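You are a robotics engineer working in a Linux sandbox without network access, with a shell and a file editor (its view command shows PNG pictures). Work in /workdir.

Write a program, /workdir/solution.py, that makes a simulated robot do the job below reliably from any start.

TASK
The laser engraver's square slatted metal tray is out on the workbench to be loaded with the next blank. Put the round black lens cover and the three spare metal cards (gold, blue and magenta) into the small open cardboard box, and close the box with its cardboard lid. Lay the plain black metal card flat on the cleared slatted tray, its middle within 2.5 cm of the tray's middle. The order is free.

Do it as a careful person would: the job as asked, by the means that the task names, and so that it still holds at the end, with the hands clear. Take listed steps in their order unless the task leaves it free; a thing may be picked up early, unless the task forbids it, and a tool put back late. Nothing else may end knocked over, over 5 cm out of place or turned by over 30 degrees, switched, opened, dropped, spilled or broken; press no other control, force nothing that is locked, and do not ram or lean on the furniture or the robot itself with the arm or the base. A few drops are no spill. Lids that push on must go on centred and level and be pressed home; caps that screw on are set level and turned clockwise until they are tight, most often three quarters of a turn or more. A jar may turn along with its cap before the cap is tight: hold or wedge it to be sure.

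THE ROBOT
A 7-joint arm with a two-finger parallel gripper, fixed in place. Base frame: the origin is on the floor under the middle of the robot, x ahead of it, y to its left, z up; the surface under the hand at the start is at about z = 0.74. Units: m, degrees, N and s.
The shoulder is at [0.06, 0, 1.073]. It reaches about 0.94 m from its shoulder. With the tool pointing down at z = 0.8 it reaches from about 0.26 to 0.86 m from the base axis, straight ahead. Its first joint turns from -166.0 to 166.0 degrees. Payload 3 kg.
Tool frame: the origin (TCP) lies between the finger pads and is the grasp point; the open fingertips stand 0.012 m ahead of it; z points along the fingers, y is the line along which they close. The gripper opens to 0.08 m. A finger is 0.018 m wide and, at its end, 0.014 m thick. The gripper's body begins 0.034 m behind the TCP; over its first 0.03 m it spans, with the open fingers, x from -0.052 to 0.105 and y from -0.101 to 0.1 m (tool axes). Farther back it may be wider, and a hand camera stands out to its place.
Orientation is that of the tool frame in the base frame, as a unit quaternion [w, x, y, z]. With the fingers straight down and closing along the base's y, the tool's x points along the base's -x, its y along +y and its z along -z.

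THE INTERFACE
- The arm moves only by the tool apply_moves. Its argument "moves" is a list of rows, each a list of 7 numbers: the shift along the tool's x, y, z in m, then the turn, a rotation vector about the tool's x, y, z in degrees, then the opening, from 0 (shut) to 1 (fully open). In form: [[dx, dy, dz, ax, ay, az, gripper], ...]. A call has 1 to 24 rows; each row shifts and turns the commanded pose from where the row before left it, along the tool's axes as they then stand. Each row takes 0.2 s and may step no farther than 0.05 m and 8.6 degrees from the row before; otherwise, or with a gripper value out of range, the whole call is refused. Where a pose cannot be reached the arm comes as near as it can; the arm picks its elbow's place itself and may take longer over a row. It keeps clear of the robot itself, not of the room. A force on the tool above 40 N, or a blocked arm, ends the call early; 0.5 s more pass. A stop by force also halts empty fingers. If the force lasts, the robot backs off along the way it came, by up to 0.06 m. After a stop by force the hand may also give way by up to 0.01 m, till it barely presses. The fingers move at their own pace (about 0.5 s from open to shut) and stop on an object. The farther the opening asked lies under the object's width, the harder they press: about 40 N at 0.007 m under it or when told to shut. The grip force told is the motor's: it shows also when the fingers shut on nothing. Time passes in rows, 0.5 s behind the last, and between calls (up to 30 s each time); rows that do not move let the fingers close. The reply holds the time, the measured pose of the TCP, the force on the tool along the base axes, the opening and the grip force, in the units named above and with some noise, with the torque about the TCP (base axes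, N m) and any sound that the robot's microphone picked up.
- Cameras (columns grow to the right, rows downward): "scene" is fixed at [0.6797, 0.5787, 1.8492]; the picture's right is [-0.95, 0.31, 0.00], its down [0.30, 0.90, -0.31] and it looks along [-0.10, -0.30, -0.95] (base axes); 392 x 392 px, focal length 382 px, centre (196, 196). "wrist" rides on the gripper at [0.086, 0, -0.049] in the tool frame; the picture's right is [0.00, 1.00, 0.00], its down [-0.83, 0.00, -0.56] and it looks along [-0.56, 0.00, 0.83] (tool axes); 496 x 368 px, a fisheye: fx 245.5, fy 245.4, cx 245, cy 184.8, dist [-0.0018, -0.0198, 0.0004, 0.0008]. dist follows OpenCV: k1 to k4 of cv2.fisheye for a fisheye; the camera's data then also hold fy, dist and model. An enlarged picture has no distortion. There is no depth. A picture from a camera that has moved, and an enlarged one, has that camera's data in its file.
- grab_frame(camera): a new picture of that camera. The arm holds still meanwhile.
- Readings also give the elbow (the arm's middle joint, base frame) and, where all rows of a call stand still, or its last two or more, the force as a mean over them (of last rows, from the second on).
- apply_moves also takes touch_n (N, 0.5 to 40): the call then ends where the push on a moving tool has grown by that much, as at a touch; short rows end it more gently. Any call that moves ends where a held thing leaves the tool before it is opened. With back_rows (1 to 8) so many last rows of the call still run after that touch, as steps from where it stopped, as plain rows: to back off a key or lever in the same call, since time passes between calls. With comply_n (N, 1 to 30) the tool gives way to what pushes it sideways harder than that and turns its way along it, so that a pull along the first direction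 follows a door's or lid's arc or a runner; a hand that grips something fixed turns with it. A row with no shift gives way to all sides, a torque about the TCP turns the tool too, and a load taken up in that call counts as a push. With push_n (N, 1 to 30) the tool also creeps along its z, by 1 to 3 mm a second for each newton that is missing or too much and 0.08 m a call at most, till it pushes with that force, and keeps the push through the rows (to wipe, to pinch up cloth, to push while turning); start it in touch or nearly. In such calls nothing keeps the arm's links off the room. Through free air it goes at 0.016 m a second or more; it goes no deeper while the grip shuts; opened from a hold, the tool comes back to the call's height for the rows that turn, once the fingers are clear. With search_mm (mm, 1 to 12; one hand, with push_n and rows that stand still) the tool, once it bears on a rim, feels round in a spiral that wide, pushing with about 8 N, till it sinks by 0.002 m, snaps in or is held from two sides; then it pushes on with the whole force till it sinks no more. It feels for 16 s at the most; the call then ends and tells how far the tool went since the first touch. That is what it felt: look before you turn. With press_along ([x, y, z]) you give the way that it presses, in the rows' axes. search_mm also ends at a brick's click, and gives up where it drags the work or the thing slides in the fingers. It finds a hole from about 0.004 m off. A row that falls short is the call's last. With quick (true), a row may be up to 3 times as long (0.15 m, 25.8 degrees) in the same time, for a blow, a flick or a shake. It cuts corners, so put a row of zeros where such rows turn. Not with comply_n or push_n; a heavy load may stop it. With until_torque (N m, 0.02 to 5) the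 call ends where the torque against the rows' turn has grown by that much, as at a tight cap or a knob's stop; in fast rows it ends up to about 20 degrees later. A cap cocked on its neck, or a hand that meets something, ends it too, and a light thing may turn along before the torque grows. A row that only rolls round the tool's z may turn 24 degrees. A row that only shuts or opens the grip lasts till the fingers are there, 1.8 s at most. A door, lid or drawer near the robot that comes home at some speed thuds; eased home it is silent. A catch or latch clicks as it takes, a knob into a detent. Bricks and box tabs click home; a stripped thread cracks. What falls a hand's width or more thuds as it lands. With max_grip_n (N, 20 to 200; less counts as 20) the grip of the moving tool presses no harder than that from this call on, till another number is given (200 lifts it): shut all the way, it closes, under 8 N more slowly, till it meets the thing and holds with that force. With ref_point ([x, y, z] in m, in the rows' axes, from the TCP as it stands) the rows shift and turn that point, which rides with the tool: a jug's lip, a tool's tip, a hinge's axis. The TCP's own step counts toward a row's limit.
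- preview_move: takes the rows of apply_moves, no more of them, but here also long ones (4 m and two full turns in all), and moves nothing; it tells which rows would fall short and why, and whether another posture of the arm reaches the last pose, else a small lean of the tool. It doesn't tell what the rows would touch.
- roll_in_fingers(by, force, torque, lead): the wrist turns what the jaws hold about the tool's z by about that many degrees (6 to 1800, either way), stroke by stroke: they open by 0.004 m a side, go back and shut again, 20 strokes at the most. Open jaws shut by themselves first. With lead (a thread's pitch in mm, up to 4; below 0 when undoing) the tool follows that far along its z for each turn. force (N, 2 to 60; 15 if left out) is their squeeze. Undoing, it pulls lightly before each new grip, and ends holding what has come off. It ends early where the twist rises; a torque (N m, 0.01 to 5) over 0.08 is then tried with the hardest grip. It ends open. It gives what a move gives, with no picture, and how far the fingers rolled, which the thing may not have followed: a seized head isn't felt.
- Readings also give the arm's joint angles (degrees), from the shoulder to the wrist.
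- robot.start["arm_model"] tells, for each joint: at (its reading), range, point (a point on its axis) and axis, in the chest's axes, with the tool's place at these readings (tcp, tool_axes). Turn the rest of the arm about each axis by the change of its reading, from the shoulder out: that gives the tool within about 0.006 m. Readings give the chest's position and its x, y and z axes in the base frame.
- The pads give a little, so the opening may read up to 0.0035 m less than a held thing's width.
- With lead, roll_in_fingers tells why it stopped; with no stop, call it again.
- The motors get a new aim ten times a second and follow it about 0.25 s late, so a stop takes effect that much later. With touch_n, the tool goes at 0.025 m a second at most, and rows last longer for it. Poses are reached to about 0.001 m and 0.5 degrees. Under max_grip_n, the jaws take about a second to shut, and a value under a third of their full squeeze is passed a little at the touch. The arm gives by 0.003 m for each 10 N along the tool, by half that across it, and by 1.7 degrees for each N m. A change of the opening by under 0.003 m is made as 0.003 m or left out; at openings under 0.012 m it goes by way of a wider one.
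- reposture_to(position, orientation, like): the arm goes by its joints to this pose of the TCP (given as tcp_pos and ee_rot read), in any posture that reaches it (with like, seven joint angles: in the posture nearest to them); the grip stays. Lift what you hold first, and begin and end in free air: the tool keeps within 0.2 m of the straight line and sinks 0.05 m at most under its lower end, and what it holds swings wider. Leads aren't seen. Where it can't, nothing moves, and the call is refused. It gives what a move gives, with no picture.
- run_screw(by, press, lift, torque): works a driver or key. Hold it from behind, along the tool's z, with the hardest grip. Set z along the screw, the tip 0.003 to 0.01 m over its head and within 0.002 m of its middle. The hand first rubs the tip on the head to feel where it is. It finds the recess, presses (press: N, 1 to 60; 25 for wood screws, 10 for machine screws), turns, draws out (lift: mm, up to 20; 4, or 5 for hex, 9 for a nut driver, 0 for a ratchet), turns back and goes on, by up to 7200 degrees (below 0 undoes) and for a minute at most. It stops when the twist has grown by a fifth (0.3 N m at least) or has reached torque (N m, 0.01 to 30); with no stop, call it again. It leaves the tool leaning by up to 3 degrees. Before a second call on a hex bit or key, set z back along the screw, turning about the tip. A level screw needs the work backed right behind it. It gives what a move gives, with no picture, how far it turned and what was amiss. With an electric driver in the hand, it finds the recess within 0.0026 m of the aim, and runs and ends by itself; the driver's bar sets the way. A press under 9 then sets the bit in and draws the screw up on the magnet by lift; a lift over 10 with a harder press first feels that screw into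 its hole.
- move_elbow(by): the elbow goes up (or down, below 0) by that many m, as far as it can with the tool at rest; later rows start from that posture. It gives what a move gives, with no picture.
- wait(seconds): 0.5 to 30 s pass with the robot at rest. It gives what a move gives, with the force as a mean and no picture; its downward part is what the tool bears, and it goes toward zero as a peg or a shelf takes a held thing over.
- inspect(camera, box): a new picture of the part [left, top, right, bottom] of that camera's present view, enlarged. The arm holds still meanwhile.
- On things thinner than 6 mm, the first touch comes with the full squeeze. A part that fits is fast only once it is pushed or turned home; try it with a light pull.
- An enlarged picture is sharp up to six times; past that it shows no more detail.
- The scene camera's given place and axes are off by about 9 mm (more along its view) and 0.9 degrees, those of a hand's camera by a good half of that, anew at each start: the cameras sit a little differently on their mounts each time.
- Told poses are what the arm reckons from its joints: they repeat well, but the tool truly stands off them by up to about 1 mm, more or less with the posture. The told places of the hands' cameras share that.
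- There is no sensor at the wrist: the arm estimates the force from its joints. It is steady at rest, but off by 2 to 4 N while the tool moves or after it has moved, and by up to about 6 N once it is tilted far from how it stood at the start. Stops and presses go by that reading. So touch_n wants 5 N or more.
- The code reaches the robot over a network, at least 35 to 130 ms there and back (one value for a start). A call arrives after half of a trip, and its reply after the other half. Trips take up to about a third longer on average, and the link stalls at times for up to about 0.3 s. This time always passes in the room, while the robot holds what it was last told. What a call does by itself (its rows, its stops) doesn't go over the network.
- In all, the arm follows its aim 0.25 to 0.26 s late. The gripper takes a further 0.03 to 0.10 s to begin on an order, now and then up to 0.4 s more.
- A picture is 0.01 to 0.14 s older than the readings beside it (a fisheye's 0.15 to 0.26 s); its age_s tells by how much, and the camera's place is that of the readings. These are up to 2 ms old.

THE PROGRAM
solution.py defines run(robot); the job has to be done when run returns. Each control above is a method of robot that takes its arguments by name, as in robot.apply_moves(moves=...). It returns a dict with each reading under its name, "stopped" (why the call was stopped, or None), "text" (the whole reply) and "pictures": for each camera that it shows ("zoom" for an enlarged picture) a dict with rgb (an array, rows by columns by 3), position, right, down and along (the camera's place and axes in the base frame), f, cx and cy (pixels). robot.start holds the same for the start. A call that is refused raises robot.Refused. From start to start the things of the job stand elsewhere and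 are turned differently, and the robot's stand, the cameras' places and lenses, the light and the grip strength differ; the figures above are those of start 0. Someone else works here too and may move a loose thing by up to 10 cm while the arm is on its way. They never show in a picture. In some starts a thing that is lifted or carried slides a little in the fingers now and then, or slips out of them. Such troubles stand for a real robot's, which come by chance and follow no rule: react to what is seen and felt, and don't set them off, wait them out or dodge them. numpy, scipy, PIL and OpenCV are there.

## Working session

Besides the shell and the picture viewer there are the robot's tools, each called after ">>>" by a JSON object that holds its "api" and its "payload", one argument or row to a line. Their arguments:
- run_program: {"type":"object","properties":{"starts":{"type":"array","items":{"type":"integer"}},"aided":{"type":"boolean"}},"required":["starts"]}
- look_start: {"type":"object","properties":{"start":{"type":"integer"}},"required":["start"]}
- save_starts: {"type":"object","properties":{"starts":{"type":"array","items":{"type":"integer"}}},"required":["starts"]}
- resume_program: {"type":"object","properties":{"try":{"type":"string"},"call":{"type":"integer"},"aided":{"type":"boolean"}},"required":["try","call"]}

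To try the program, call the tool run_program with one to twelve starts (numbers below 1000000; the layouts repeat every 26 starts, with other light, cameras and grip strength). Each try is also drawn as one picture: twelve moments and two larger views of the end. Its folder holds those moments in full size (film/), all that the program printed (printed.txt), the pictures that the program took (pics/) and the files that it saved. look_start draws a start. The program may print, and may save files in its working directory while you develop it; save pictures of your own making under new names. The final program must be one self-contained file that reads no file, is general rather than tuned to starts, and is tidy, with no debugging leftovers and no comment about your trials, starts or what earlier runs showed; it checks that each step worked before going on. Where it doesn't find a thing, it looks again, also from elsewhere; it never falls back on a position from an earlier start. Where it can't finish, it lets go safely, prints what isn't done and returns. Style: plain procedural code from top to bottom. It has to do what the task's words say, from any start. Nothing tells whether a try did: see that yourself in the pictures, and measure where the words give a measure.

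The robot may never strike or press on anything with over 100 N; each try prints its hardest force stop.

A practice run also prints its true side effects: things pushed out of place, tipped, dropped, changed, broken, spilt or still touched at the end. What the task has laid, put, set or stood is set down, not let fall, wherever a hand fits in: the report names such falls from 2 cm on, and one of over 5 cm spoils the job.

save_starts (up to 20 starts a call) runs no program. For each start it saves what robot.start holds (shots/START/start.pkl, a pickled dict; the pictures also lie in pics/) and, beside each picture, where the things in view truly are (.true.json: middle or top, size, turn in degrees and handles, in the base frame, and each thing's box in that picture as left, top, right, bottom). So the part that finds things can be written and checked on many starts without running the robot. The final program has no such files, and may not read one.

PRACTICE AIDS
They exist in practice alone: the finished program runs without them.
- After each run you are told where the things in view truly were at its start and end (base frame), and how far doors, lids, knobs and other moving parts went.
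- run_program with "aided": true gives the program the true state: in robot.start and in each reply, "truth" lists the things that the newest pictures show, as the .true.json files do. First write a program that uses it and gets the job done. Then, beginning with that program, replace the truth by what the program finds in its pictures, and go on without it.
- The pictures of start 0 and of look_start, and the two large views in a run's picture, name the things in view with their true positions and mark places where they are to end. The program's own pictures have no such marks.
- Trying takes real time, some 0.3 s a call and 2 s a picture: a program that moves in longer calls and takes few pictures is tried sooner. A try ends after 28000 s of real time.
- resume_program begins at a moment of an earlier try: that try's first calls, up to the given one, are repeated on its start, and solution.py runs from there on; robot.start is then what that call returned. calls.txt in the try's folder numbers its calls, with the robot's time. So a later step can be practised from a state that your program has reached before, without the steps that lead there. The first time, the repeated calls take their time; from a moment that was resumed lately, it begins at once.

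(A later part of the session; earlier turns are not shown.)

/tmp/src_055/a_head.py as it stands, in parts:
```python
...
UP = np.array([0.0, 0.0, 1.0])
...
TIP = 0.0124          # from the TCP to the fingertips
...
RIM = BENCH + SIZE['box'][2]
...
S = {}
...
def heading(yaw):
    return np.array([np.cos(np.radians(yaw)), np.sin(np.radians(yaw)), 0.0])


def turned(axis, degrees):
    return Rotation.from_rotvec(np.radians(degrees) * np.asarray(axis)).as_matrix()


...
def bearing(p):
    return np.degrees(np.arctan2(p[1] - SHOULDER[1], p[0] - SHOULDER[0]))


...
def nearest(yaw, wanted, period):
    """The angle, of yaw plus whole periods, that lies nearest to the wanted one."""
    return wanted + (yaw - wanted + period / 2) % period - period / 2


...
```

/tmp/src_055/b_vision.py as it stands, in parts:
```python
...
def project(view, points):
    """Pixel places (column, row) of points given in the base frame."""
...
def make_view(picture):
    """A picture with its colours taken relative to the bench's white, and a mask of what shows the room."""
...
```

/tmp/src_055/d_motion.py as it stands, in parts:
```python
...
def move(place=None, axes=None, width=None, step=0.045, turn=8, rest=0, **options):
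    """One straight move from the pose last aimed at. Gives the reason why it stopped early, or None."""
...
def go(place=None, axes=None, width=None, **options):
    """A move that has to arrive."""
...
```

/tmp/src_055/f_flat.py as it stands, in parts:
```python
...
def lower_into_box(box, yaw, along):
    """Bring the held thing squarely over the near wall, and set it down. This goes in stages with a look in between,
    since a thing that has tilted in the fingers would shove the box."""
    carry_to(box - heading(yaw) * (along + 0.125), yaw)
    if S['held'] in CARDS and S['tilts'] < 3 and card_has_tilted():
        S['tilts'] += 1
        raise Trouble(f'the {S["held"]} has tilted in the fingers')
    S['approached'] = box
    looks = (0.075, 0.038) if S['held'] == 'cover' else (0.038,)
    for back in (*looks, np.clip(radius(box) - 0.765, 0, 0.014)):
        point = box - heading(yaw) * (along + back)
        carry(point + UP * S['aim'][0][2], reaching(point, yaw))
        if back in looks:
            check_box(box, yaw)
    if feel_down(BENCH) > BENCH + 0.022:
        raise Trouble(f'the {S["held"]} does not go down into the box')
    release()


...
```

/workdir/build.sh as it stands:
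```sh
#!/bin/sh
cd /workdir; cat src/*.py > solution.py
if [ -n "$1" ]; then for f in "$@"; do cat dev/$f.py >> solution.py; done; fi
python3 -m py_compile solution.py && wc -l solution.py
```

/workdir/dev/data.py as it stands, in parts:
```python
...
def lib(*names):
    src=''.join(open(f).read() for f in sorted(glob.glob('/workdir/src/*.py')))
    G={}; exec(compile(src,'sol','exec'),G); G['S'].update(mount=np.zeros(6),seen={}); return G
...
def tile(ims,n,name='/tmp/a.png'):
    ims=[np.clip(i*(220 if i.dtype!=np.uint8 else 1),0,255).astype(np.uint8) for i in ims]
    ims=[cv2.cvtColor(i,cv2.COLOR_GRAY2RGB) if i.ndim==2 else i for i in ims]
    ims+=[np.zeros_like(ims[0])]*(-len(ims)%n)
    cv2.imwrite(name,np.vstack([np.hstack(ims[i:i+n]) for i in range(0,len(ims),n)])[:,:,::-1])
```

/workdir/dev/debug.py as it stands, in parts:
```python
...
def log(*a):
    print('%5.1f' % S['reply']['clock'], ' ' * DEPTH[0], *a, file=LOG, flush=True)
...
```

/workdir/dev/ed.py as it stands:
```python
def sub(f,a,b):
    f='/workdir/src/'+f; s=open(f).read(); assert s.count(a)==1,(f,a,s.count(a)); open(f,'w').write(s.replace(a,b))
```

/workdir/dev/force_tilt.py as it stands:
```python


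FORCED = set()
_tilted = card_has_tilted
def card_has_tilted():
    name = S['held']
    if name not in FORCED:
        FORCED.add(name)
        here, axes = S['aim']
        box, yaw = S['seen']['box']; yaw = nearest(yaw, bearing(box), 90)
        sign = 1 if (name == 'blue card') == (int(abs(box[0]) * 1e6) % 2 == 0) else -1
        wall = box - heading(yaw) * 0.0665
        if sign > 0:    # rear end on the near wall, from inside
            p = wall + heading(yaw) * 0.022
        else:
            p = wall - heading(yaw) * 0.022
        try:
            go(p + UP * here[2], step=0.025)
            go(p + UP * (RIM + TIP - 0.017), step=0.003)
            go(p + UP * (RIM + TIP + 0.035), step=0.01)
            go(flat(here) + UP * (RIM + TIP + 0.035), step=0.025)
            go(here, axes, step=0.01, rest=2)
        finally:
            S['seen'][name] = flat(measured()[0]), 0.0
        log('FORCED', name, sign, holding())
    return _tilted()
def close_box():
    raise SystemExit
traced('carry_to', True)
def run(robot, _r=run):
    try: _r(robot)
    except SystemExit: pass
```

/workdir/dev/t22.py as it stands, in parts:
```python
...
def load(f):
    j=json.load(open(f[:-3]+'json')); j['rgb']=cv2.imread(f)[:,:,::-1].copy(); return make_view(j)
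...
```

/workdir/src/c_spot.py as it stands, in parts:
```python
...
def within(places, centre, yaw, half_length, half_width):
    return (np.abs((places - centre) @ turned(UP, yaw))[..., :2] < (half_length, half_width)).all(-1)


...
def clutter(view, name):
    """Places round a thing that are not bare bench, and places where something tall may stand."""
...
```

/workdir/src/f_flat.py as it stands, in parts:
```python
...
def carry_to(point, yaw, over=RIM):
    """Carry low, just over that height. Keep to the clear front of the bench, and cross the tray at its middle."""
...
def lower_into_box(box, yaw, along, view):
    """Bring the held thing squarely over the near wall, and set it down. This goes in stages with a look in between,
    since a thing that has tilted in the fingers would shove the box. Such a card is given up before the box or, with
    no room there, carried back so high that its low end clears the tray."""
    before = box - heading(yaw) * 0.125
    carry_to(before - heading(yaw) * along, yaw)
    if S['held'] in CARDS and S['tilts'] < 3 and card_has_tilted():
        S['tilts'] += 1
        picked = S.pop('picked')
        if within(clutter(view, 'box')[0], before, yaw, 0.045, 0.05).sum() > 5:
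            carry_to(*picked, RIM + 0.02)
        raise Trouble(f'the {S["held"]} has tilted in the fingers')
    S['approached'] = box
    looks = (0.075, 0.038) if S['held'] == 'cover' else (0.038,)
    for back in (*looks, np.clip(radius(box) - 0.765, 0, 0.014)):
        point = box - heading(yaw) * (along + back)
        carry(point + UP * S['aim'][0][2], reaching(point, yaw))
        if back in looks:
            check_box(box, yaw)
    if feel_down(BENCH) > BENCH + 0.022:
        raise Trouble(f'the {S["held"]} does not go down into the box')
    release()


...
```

```bash
cd /workdir && sed -n '/stow \[magenta/,/stow \[blue/p' runs/057_start8/log.txt | cut -c1-260 | head -70; for s in 2069 3 8 12 19 22; do echo == $s; grep -A3 'card_has_tilted.*True' runs/057_start$s/log.txt | grep -v 'stow\|free_hand' | cut -c1-140; done
```

```text
 29.8  stow [magenta card]
 32.7   spot box [0.7674 (635,443,0) 50] 0.22
 32.7   fit_standing [box [V] (635,443,0) 50] -> [(633,443,0) 50.01 1]
 32.7   ERR box (-1,1) 0.0
 32.7   spot magenta card [1.974e-17 (646,488,0) 54] 0.00
 32.7   pick [magenta card]
 35.5    spot magenta card [0.9511 (448,275,0) 20] 0.00
 35.5    ERR magenta card (-0,1) -1.0
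 35.5    plan_grasp [magenta card (448,275,0) 20 V] -> [(0,0,0) (448,275,0) 20]
 43.1    feel_down [0.736] -> 0.7403
 46.7    grip 0.0533 11.8
 46.7   carry_to [(552,347,0) 50.01]
 55.9  stow RAISED Trouble('the arm cannot reach a pose')
 55.9  free_hand []
 55.9   carry_to [(448,275,0) 20]
 65.1   feel_down [0.736] -> 0.7747
 68.7  stow [magenta card]
 71.5   spot box [0.2734 (568,330,0) 26] 0.09
 71.5   fit_standing [box [V] (568,330,0) 26] -> [(554,322,0) 26.06 0.3053]
 73.8   spot box [0.6569 (527,312,0) 26] 0.61
 73.8   fit_standing [box [V] (527,312,0) 26] -> [(522,305,0) 26.34 0.7431]
 73.8   ERR box (-1,0) 0.3
 82.1    feel_down [0.754] -> 0.7533
 84.1    grip 0.0535 13.4
 90.1   clear_rim [magenta card (522,305,0) 26.34 V] -> True
 90.1  free_hand []
 90.1  stow [magenta card]
 92.5   spot box [0.6222 (516,307,0) 26] 0.42
 92.5   fit_standing [box [V] (516,307,0) 26] -> [(522,306,0) 26.35 0.8472]
 92.5   ERR box (-2,1) 0.3
 92.5   clear_rim [magenta card (522,306,0) 26.35 V] -> False
 92.5   spot magenta card [1.324e-16 (548,271,0) 62] 0.00
 92.5   pick [magenta card]
 95.0    spot magenta card [0.9489 (402,253,0) 26] 0.00
 95.0    ERR magenta card (-2,-1) -1.0
 95.0    plan_grasp [magenta card (402,253,0) 26 V] -> [(0,0,0) (402,253,0) 26]
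102.7    feel_down [0.736] -> 0.7403
106.3    grip 0.0533 11.0
106.3   carry_to [(410,250,0) 26.35]
110.1   card_has_tilted [] -> False
111.8   fit_standing [box [V] (522,306,0) 26.35] -> [(522,306,0) 26.37 0.9552]
117.4   feel_down [0.74] -> 0.7441
120.8  free_hand []
120.8  stow [magenta card]
123.2   spot box [0.622 (515,306,0) 26] 0.44
123.2   fit_standing [box [V] (515,306,0) 26] -> [(522,306,0) 26.35 0.8472]
123.2   ERR box (-2,1) 0.4
123.2   spot magenta card [0.9652 (524,306,0) 26] 0.00
123.2  free_hand []
123.2  stow [blue card]
== 2069
100.5   card_has_tilted [] -> True
100.5   carry_to [(392,317,0) 66 0.795]
--
179.1   card_has_tilted [] -> True
179.1   carry_to [(475,249,0) 56 0.795]
== 3
 62.3   card_has_tilted [] -> True
 62.3   carry_to [(563,270,0) 56 0.795]
--
166.3   card_has_tilted [] -> True
166.3   carry_to [(648,216,0) -28 0.795]
--
313.3   card_has_tilted [] -> True
313.3   carry_to [(17,763,0) 24 0.795]
== 8
153.4   card_has_tilted [] -> True
153.4   carry_to [(496,157,0) -16 0.795]
--
309.3   card_has_tilted [] -> True
309.3   carry_to [(31,685,0) 152 0.795]
== 12
 91.5   card_has_tilted [] -> True
 91.5   carry_to [(755,85,0) 30 0.795]
--
169.7   card_has_tilted [] -> True
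169.7   carry_to [(609,-261,0) 16 0.795]
--
308.7   card_has_tilted [] -> True
308.7   carry_to [(584,546,0) 30 0.795]
== 19
 81.9   card_has_tilted [] -> True
 81.9   carry_to [(408,449,0) 138 0.795]
--
363.8   card_has_tilted [] -> True
363.8   carry_to [(146,656,0) 144 0.795]
== 22
 61.5   card_has_tilted [] -> True
 61.5   carry_to [(396,405,0) 18 0.795]
--
141.2   card_has_tilted [] -> True
141.2   carry_to [(474,367,0) 60 0.795]
--
257.5   card_has_tilted [] -> True
257.5   carry_to [(168,767,0) 56 0.795]
```

View /workdir/runs/057_start8/film.png

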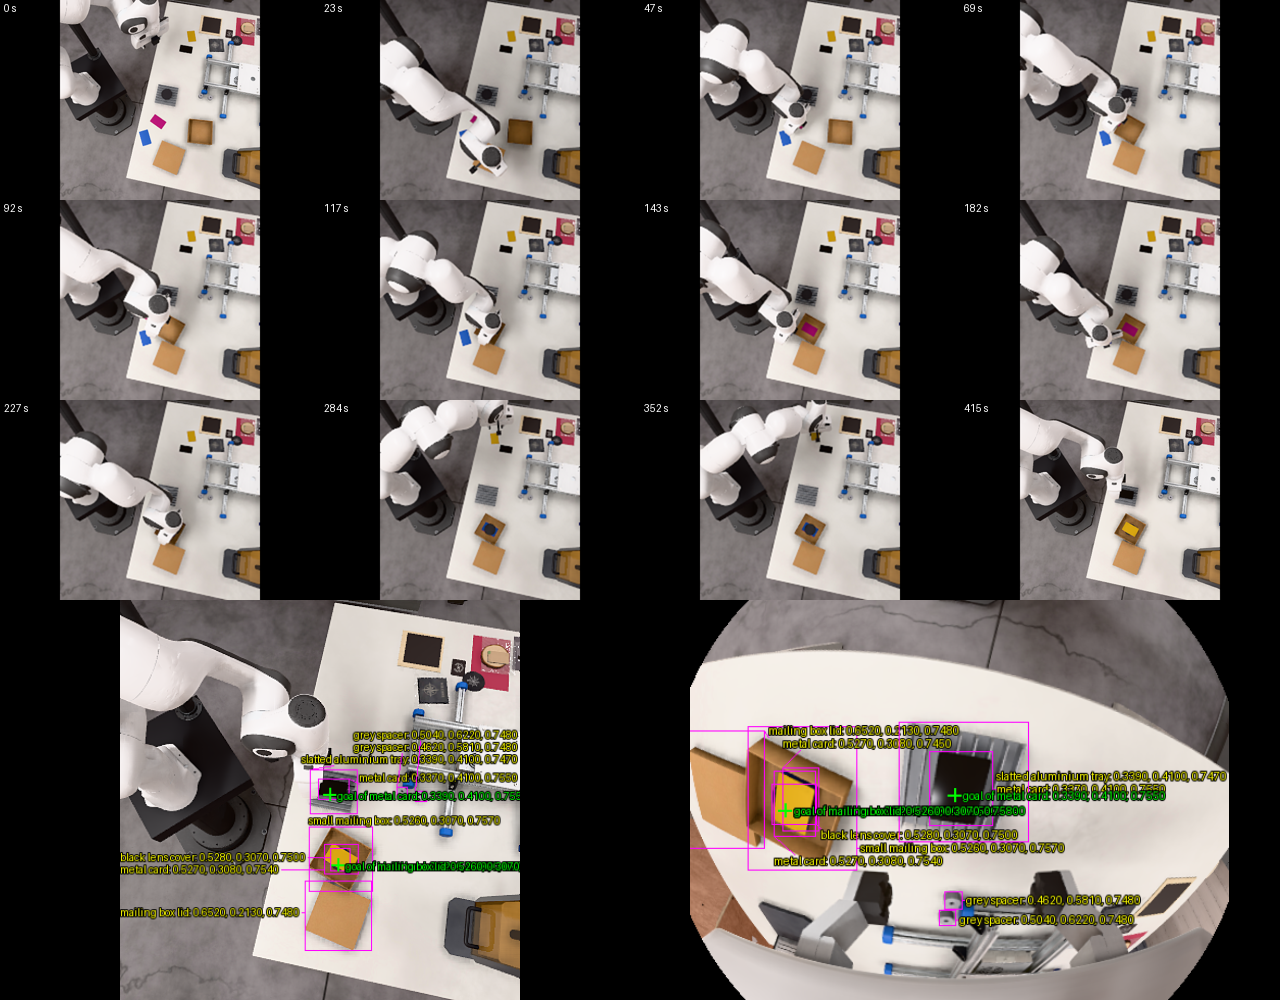

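```bash
cd /workdir && tail -8 dev/debug.py; cat dev/v1.py; ls runs/057_start3; cat src/b_vision.py
```

```text
    globals()[name] = g
for n in ('pinch_lid', 'release_lid', 'draw_lid'): telling(n)
_run = run
def run(robot):
    try: _run(robot)
    finally:
        log('mount', fmt(S['mount']))
        pickle.dump(SHOTS, open('shots.pkl', 'wb'))
import sys,pickle; sys.path.insert(0,'dev')
from data import *
G=lib(); SH=pickle.load(open(sys.argv[1]+'/shots.pkl','rb'))
ts=[float(a) for a in sys.argv[2:]]
ims=[]
for t in ts:
    s=min([s for s in SH if s['cam']['rgb'].shape[1]==496],key=lambda s:abs(s['clock']-t)); ims.append(s['cam']['rgb'])
tile(ims,min(3,len(ims)))
calls.txt
film
film.png
log.txt
pics
printed.txt
shots.pkl
solution.py
# ---------------------------------------------------------------- pictures

def project(view, points):
    """Pixel places (column, row) of points given in the base frame."""
    origin, axes = view['position'], view['axes']
    if view['fisheye']:
        origin = origin + axes @ S['mount'][:3]
        axes = axes @ Rotation.from_rotvec(S['mount'][3:]).as_matrix()
    x, y, z = np.moveaxis((points - origin) @ axes, -1, 0)
    if view['fisheye']:
        off_axis = np.hypot(x, y) + 1e-12
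        angle = np.minimum(np.arctan2(off_axis, z), 1.5)
        scale = angle * np.polyval([*view['dist'][::-1], 1.0], angle ** 2) / off_axis
    else:
        scale = 1 / np.maximum(z, 1e-3)
    return np.stack([view['cx'] - 0.5 + view['f'] * x * scale,
                     view['cy'] - 0.5 + view.get('fy', view['f']) * y * scale], -1)


def make_view(picture):
    """A picture with its colours taken relative to the bench's white, and a mask of what shows the room."""
    view = dict(picture, position=np.array(picture['position'], float), fisheye=picture.get('model') == 'fisheye',
                axes=np.array([picture['right'], picture['down'], picture['along']], float).T)
    rgb = picture['rgb'].astype(np.float32)
    rows, columns = np.indices(rgb.shape[:2])
    view['valid'] = np.ones(rgb.shape[:2], np.float32)
    if view['fisheye']:
        fingertips = view['cy'] + 0.285 * view['f']
        view['valid'][(np.hypot(columns - view['cx'], rows - view['cy']) > 0.96 * view['f']) | (rows > fingertips)] = 0
    pale = rgb[(view['valid'] > 0) & (rgb.min(2) >= 0.65 * rgb.max(2))]
    level = pale.min(1)
    white = np.median(pale[level >= 0.85 * np.percentile(level, 92)], 0) + 1
    view['rgb'] = rgb / white.astype(np.float32)
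    return view


def sample(image, pixels, interpolation=cv2.INTER_LINEAR):
    return cv2.remap(image, pixels.astype(np.float32), None, interpolation)


def ramp(value, low, high):
    return np.clip((value - low) / (high - low), 0, 1).astype(np.float32)


def top_view(view, centre, span, height, cell):
    """The picture laid onto a level plane: colours, validity and the base-frame place of each cell."""
    steps = cell * np.arange(-round(span / cell), round(span / cell) + 1)
    x, y = np.meshgrid(centre[0] + steps, centre[1] + steps)
    places = np.dstack([x, y, np.full_like(x, height)])
    pixels = project(view, places)
    return sample(view['rgb'], pixels), sample(view['valid'], pixels, cv2.INTER_NEAREST), places
```

```bash
cd /workdir && cat > dev/t34.py <<'EOF'
import sys,pickle,re; sys.path.insert(0,'dev')
from data import *
G=lib(); globals().update({k:v for k,v in (G if isinstance(G,dict) else vars(G)).items() if not k.startswith('__')})
ims=[]
for st in (2069,3,8,12,19,22):
    d='runs/057_start%d'%st; SH=pickle.load(open(d+'/shots.pkl','rb')); L=open(d+'/log.txt').read().split('\n')
    last=None
    for l in L:
        if 'ERR box' in l: last=float(l.split()[0])
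        if 'card_has_tilted' in l and 'True' in l:
            i=int(np.argmin([abs(s['clock']-last) for s in SH])); s=SH[i]
            S.update(mount=s['mount'],seen=SH[i+1]['seen'],edge=s['edge'],stowed=set())
            v=make_view(s['cam']); box,yaw=S['seen']['box']; yaw=nearest(yaw,bearing(box),90)
            busy=clutter(v,'box')[0]; before=box-heading(yaw)*0.125
            w=within(busy,before,yaw,0.045,0.05); loc=(busy[w]-before)@turned(UP,yaw)
            print(st,last,w.sum(),np.round(loc.min(0)*1000)[:2] if w.any() else '',np.round(loc.max(0)*1000)[:2] if w.any() else '')
            im=s['cam']['rgb'].copy()
            for p in project(v,busy[within(busy,before,yaw,0.08,0.08)]): im[int(p[1]),int(p[0])]=(255,0,0)
            ims.append(im[:290,48:448])
tile(ims[::3],3)
EOF
python3 dev/t34.py
```

```text
2069 72.4 252 [-45. -50.] [45. 50.]
2069 152.7 152 [-44. -50.] [45. 50.]
3 32.5 114 [ 32. -49.] [45. 49.]
3 134.1 115 [ 31. -49.] [45. 50.]
3 257.7 118 [ 32. -49.] [45. 50.]
8 125.1 12 [ 39. -16.] [45. 29.]
8 240.0 6 [42. -7.] [45. 47.]
12 43.8 403 [-45. -50.] [45. 50.]
12 141.4 400 [-45. -50.] [45. 48.]
12 257.4 421 [-45. -50.] [45. 48.]
19 48.0 78 [ 33. -50.] [45. 50.]
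19 329.2 61 [ 38. -48.] [45. 50.]
22 33.6 251 [-45. -50.] [45. 50.]
22 114.1 129 [-22. -50.] [45. 50.]
22 226.9 97 [ 33. -50.] [45. 49.]
```

View /tmp/a.png

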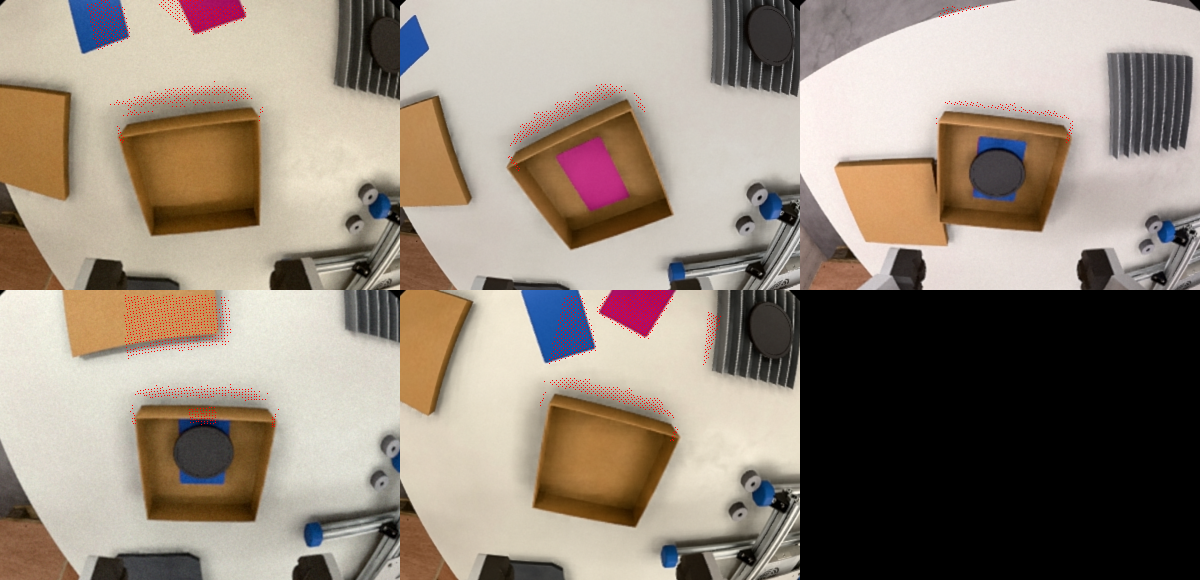

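```bash
cd /workdir && python3 - <<'EOF'
import sys
sys.path.insert(0,'dev')
from ed import sub
sub('f_flat.py', '''    before = box - heading(yaw) * 0.125
    carry_to(before - heading(yaw) * along, yaw)
''', '''    carry_to(box - heading(yaw) * (along + 0.125), yaw)
''')
sub('f_flat.py', '''within(clutter(view, 'box')[0], before, yaw, 0.045, 0.05)''', '''within(clutter(view, 'box')[0], box - heading(yaw) * 0.14, yaw, 0.035, 0.045)''')
s=open('dev/force_tilt.py').read()
s=s.replace("go(p + UP * (RIM + TIP - 0.017), step=0.003)","move(p + UP * (RIM + TIP - 0.014), step=0.003, touch_n=8)")
open('dev/force_tilt.py','w').write(s)
EOF
./build.sh debug force_tilt
```

```text
1312 solution.py
```

>>> {"api": "run_program", "payload": {
  "starts": [15,3,8,19,5,10],
  "aided": true
}}

```text
start 15: the program ran to its end; ended at 446 s after 310 calls; force stops 0; side effects: none; picture: runs/058_start15/film.png
truly, at the start (base frame, m): black lens cover middle [0.269, 0.481, 0.759], turned -45.0 degrees; small mailing box middle [0.541, 0.452, 0.757], turned -128.0 degrees; metal card middle [0.118, 0.815, 0.74], turned -95.0 degrees; metal card middle [0.32, 0.308, 0.74], turned -136.0 degrees; metal card middle [0.476, 0.25, 0.74], turned 146.0 degrees; mailing box lid middle [0.661, 0.255, 0.748], turned -62.0 degrees; metal card middle [0.098, 0.525, 0.74], turned -45.0 degrees; slatted laser bed top [0.269, 0.481, 0.755], turned -44.0 degrees; slatted aluminium tray middle [0.269, 0.481, 0.747], turned -45.0 degrees; grey spacer middle [0.392, 0.651, 0.748], turned -45.0 degrees; grey spacer middle [0.433, 0.693, 0.748], turned -45.0 degrees
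truly, at the end (base frame, m): black lens cover middle [0.548, 0.457, 0.75], turned -59.0 degrees; small mailing box middle [0.547, 0.456, 0.757], turned -128.0 degrees; metal card middle [0.557, 0.475, 0.754], turned 142.0 degrees; metal card middle [0.548, 0.456, 0.745], turned 142.0 degrees; mailing box lid middle [0.661, 0.255, 0.748], turned -62.0 degrees; metal card middle [0.25, 0.485, 0.755], turned -40.0 degrees; slatted laser bed top [0.263, 0.483, 0.755], turned -44.0 degrees; slatted aluminium tray middle [0.263, 0.483, 0.747], turned -44.0 degrees; grey spacer middle [0.392, 0.651, 0.748], turned -45.0 degrees; grey spacer middle [0.433, 0.693, 0.748], turned -45.0 degrees
truly, parts that move: amber laser shield slides from 0 (shut) to 165 (open) mm: 165 at the start, 165 to 165 on the way, 165 at the end
Trying again: the magenta card has tilted in the fingers
Trying again: the blue card has tilted in the fingers
Trying again: the arm stopped in row 5: the held thing left the tool; the commanded pose is now the measured one
Trying again: the arm stopped in row 11: the held thing left the tool; the commanded pose is now the measured one
Trying again: the arm stopped in row 11: the held thing left the tool; the commanded pose is now the measured one
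Trying again: the arm stopped in row 3: the held thing left the tool; the commanded pose is now the measured one
Trying again: the arm stopped in row 4: the held thing left the tool; the commanded pose is now the measured one
Trying again: the arm stopped in row 8: the held thing left the tool; the commanded pose is now the measured one

start 3: the program ran to its end; ended at 383 s after 251 calls; force stops 0; side effects: none; picture: runs/058_start3/film.png
truly, at the start (base frame, m): black lens cover middle [0.375, 0.516, 0.759], turned -45.0 degrees; small mailing box middle [0.631, 0.504, 0.757], turned -22.0 degrees; metal card middle [0.015, 0.841, 0.74], turned -65.0 degrees; metal card middle [0.563, 0.272, 0.74], turned -35.0 degrees; metal card middle [0.649, 0.217, 0.74], turned -117.0 degrees; mailing box lid middle [0.764, 0.302, 0.748], turned -45.0 degrees; metal card middle [0.218, 0.75, 0.74], turned -45.0 degrees; slatted laser bed top [0.375, 0.516, 0.755], turned -44.0 degrees; slatted aluminium tray middle [0.375, 0.516, 0.747], turned -45.0 degrees; grey spacer middle [0.497, 0.687, 0.748], turned -45.0 degrees
truly, at the end (base frame, m): black lens cover middle [0.633, 0.504, 0.75], turned -36.0 degrees; small mailing box middle [0.634, 0.505, 0.757], turned -22.0 degrees; metal card middle [0.636, 0.509, 0.754], turned -22.0 degrees; metal card middle [0.634, 0.503, 0.745], turned -23.0 degrees; mailing box lid middle [0.764, 0.302, 0.748], turned -45.0 degrees; metal card middle [0.375, 0.511, 0.755], turned -46.0 degrees; slatted laser bed top [0.375, 0.516, 0.755], turned -44.0 degrees; slatted aluminium tray middle [0.375, 0.516, 0.747], turned -45.0 degrees; grey spacer middle [0.497, 0.687, 0.748], turned -45.0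 degrees; grey spacer middle [0.539, 0.729, 0.748], turned -45.0 degrees
truly, parts that move: amber laser shield slides from 0 (shut) to 165 (open) mm: 165 at the start, 165 to 165 on the way, 165 at the end; laser stop button slides from 0 (shut) to 5 (open) mm: 0 at the start, 0 to 0 on the way, 0 at the end
Trying again: the magenta card has tilted in the fingers
Trying again: the blue card has tilted in the fingers
Trying again: the gold card has tilted in the fingers

start 8: the program ran to its end; ended at 420 s after 280 calls; force stops 0; side effects: none; picture: runs/058_start8/film.png
truly, at the start (base frame, m): black lens cover middle [0.339, 0.41, 0.759], turned -45.0 degrees; small mailing box middle [0.634, 0.442, 0.757], turned 140.0 degrees; metal card middle [0.082, 0.792, 0.74], turned 62.0 degrees; metal card middle [0.448, 0.274, 0.74], turned 111.0 degrees; metal card middle [0.485, 0.16, 0.74], turned 73.0 degrees; mailing box lid middle [0.652, 0.214, 0.748], turned -146.0 degrees; metal card middle [0.143, 0.701, 0.74], turned -45.0 degrees; slatted laser bed top [0.339, 0.41, 0.755], turned -44.0 degrees; slatted aluminium tray middle [0.339, 0.41, 0.747], turned -45.0 degrees; grey spacer middle [0.462, 0.581, 0.748], turned -45.0 degrees
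truly, at the end (base frame, m): black lens cover middle [0.636, 0.444, 0.75], turned -51.0 degrees; small mailing box middle [0.635, 0.442, 0.757], turned 140.0 degrees; metal card middle [0.634, 0.439, 0.754], turned -40.0 degrees; mailing box lid middle [0.652, 0.214, 0.748], turned -146.0 degrees; metal card middle [0.334, 0.408, 0.755], turned -44.0 degrees; slatted laser bed top [0.339, 0.41, 0.755], turned -44.0 degrees; slatted aluminium tray middle [0.339, 0.41, 0.747], turned -45.0 degrees; grey spacer middle [0.462, 0.581, 0.748], turned -45.0 degrees; grey spacer middle [0.504, 0.622, 0.748], turned -45.0 degrees
truly, parts that move: amber laser shield slides from 0 (shut) to 165 (open) mm: 165 at the start, 165 to 165 on the way, 165 at the end
Trying again: the magenta card has tilted in the fingers
Trying again: the blue card has tilted in the fingers
Trying again: the gold card has tilted in the fingers

start 19: the program ran to its end; ended at 397 s after 260 calls; force stops 0; side effects: none; picture: runs/058_start19/film.png
truly, at the start (base frame, m): black lens cover middle [0.304, 0.516, 0.759], turned -45.0 degrees; small mailing box middle [0.635, 0.584, 0.757], turned -114.0 degrees; metal card middle [0.147, 0.656, 0.74], turned 55.0 degrees; metal card middle [0.409, 0.449, 0.74], turned -132.0 degrees; metal card middle [0.552, 0.161, 0.74], turned 151.0 degrees; mailing box lid middle [0.704, 0.313, 0.748], turned -49.0 degrees; metal card middle [0.211, 0.614, 0.74], turned -45.0 degrees; slatted laser bed top [0.304, 0.516, 0.755], turned -44.0 degrees; slatted aluminium tray middle [0.304, 0.516, 0.747], turned -45.0 degrees; grey spacer middle [0.427, 0.687, 0.748], turned -45.0 degrees
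truly, at the end (base frame, m): black lens cover middle [0.617, 0.547, 0.75], turned -44.0 degrees; small mailing box middle [0.624, 0.561, 0.757], turned -114.0 degrees; metal card middle [0.618, 0.549, 0.754], turned -24.0 degrees; mailing box lid middle [0.704, 0.313, 0.748], turned -49.0 degrees; metal card middle [0.304, 0.51, 0.755], turned -46.0 degrees; slatted laser bed top [0.304, 0.516, 0.755], turned -44.0 degrees; slatted aluminium tray middle [0.304, 0.516, 0.747], turned -45.0 degrees; grey spacer middle [0.427, 0.687, 0.748], turned -45.0 degrees; grey spacer middle [0.469, 0.728, 0.748], turned -45.0 degrees
truly, parts that move: amber laser shield slides from 0 (shut) to 165 (open) mm: 165 at the start, 165 to 165 on the way, 165 at the end; material dial turns from -50 (shut) to 50 (open) degrees: -50 at the start, -50 to -50 on the way, -50 at the end; laser power switch turns from -12 (shut) to 12 (open) degrees: 12 at the start, 12 to 12 on the way, 12 at the end
Trying again: the magenta card has tilted in the fingers
Trying again: the blue card has tilted in the fingers
Trying again: the gold card has tilted in the fingers

start 5: the program ran to its end; ended at 397 s after 254 calls; force stops 0; side effects: none; picture: runs/058_start5/film.png
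truly, at the start (base frame, m): black lens cover middle [0.63, 0.15, 0.759], turned -90.0 degrees; small mailing box middle [0.809, -0.109, 0.757], turned 137.0 degrees; metal card middle [0.721, 0.557, 0.74], turned 33.0 degrees; metal card middle [0.556, 0.008, 0.74], turned -68.0 degrees; metal card middle [0.602, -0.102, 0.74], turned -163.0 degrees; mailing box lid middle [0.595, -0.242, 0.748], turned -96.0 degrees; metal card middle [0.543, 0.344, 0.74], turned -90.0 degrees; slatted laser bed top [0.63, 0.15, 0.755], turned -89.0 degrees; slatted aluminium tray middle [0.63, 0.15, 0.747], turned -90.0 degrees
truly, at the end (base frame, m): black lens cover middle [0.806, -0.107, 0.75], turned -148.0 degrees; small mailing box middle [0.808, -0.109, 0.757], turned 137.0 degrees; metal card middle [0.81, -0.11, 0.754], turned -133.0 degrees; mailing box lid middle [0.595, -0.242, 0.748], turned -96.0 degrees; metal card middle [0.624, 0.145, 0.755], turned -90.0 degrees; slatted laser bed top [0.63, 0.149, 0.755], turned -89.0 degrees; slatted aluminium tray middle [0.63, 0.149, 0.747], turned -90.0 degrees; grey spacer middle [0.838, 0.183, 0.748], turned -90.0 degrees; grey spacer middle [0.897, 0.183, 0.748], turned -90.0 degrees
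truly, parts that move: amber laser shield slides from 0 (shut) to 165 (open) mm: 165 at the start, 165 to 165 on the way, 165 at the end
Trying again: the magenta card has tilted in the fingers
Trying again: the blue card has tilted in the fingers
Trying again: the gold card has tilted in the fingers

start 10: the program ran to its end; ended at 496 s after 338 calls; force stops 0; side effects: none; picture: runs/058_start10/film.png
truly, at the start (base frame, m): black lens cover middle [0.339, 0.481, 0.759], turned -45.0 degrees; small mailing box middle [0.636, 0.469, 0.757], turned 110.0 degrees; metal card middle [0.246, 0.625, 0.74], turned 102.0 degrees; metal card middle [0.53, 0.26, 0.74], turned 105.0 degrees; metal card middle [0.578, 0.141, 0.74], turned 165.0 degrees; mailing box lid middle [0.729, 0.24, 0.748], turned -21.0 degrees; metal card middle [0.0, 0.717, 0.74], turned -45.0 degrees; slatted laser bed top [0.339, 0.481, 0.755], turned -44.0 degrees; slatted aluminium tray middle [0.339, 0.481, 0.747], turned -45.0 degrees
truly, at the end (base frame, m): black lens cover middle [0.636, 0.473, 0.75], turned -79.0 degrees; small mailing box middle [0.637, 0.47, 0.757], turned 110.0 degrees; metal card middle [0.637, 0.473, 0.754], turned 110.0 degrees; mailing box lid middle [0.729, 0.24, 0.748], turned -21.0 degrees; metal card middle [0.335, 0.48, 0.755], turned -46.0 degrees; slatted laser bed top [0.337, 0.483, 0.755], turned -45.0 degrees; slatted aluminium tray middle [0.337, 0.483, 0.747], turned -45.0 degrees; grey spacer middle [0.462, 0.652, 0.748], turned -45.0 degrees; grey spacer middle [0.504, 0.693, 0.748], turned -45.0 degrees
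truly, parts that move: amber laser shield slides from 0 (shut) to 165 (open) mm: 165 at the start, 165 to 165 on the way, 165 at the end
Trying again: the arm stopped in row 4: the held thing left the tool; the commanded pose is now the measured one
Trying again: the blue card has tilted in the fingers
Trying again: the arm stopped in row 5: the held thing left the tool; the commanded pose is now the measured one
Trying again: the arm stopped in row 7: the held thing left the tool; the commanded pose is now the measured one
Trying again: the arm stopped in row 3: the held thing left the tool; the commanded pose is now the measured one
Trying again: the gold card has tilted in the fingers
Trying again: the arm stopped in row 6: the held thing left the tool; the commanded pose is now the measured one
Trying again: the arm stopped in row 4: the held thing left the tool; the commanded pose is now the measured one
Trying again: the arm stopped in row 4: the held thing left the tool; the commanded pose is now the measured one
```

```bash
cd /workdir && for s in 15 3 8 19 5 10; do echo $s $(grep -A1 'card_has_tilted.*True' runs/058_start$s/log.txt | grep -v 'card_has\|--' | awk '{print $2}'); done; ./build.sh && cp solution.py /tmp/solution_059.py && cp -r src /tmp/src_059 && awk 'length>120' solution.py; sed -n '/^def lower_into_box/,/^def stow/p' solution.py
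```

```text
15 carry_to carry_to
3 carry_to carry_to carry_to
8 carry_to carry_to carry_to
19 carry_to carry_to carry_to
5 carry_to carry_to carry_to
10 carry_to carry_to
1198 solution.py
def lower_into_box(box, yaw, along, view):
    """Bring the held thing squarely over the near wall, and set it down. This goes in stages with a look in between,
    since a thing that has tilted in the fingers would shove the box. Such a card is given up before the box or, with
    no room there, carried back so high that its low end clears the tray."""
    carry_to(box - heading(yaw) * (along + 0.125), yaw)
    if S['held'] in CARDS and S['tilts'] < 3 and card_has_tilted():
        S['tilts'] += 1
        picked = S.pop('picked')
        if within(clutter(view, 'box')[0], box - heading(yaw) * 0.14, yaw, 0.035, 0.045).sum() > 5:
            carry_to(*picked, RIM + 0.02)
        raise Trouble(f'the {S["held"]} has tilted in the fingers')
    S['approached'] = box
    looks = (0.075, 0.038) if S['held'] == 'cover' else (0.038,)
    for back in (*looks, np.clip(radius(box) - 0.765, 0, 0.014)):
        point = box - heading(yaw) * (along + back)
        carry(point + UP * S['aim'][0][2], reaching(point, yaw))
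        if back in looks:
            check_box(box, yaw)
    if feel_down(BENCH) > BENCH + 0.022:
        raise Trouble(f'the {S["held"]} does not go down into the box')
    release()


def stow(name):
```

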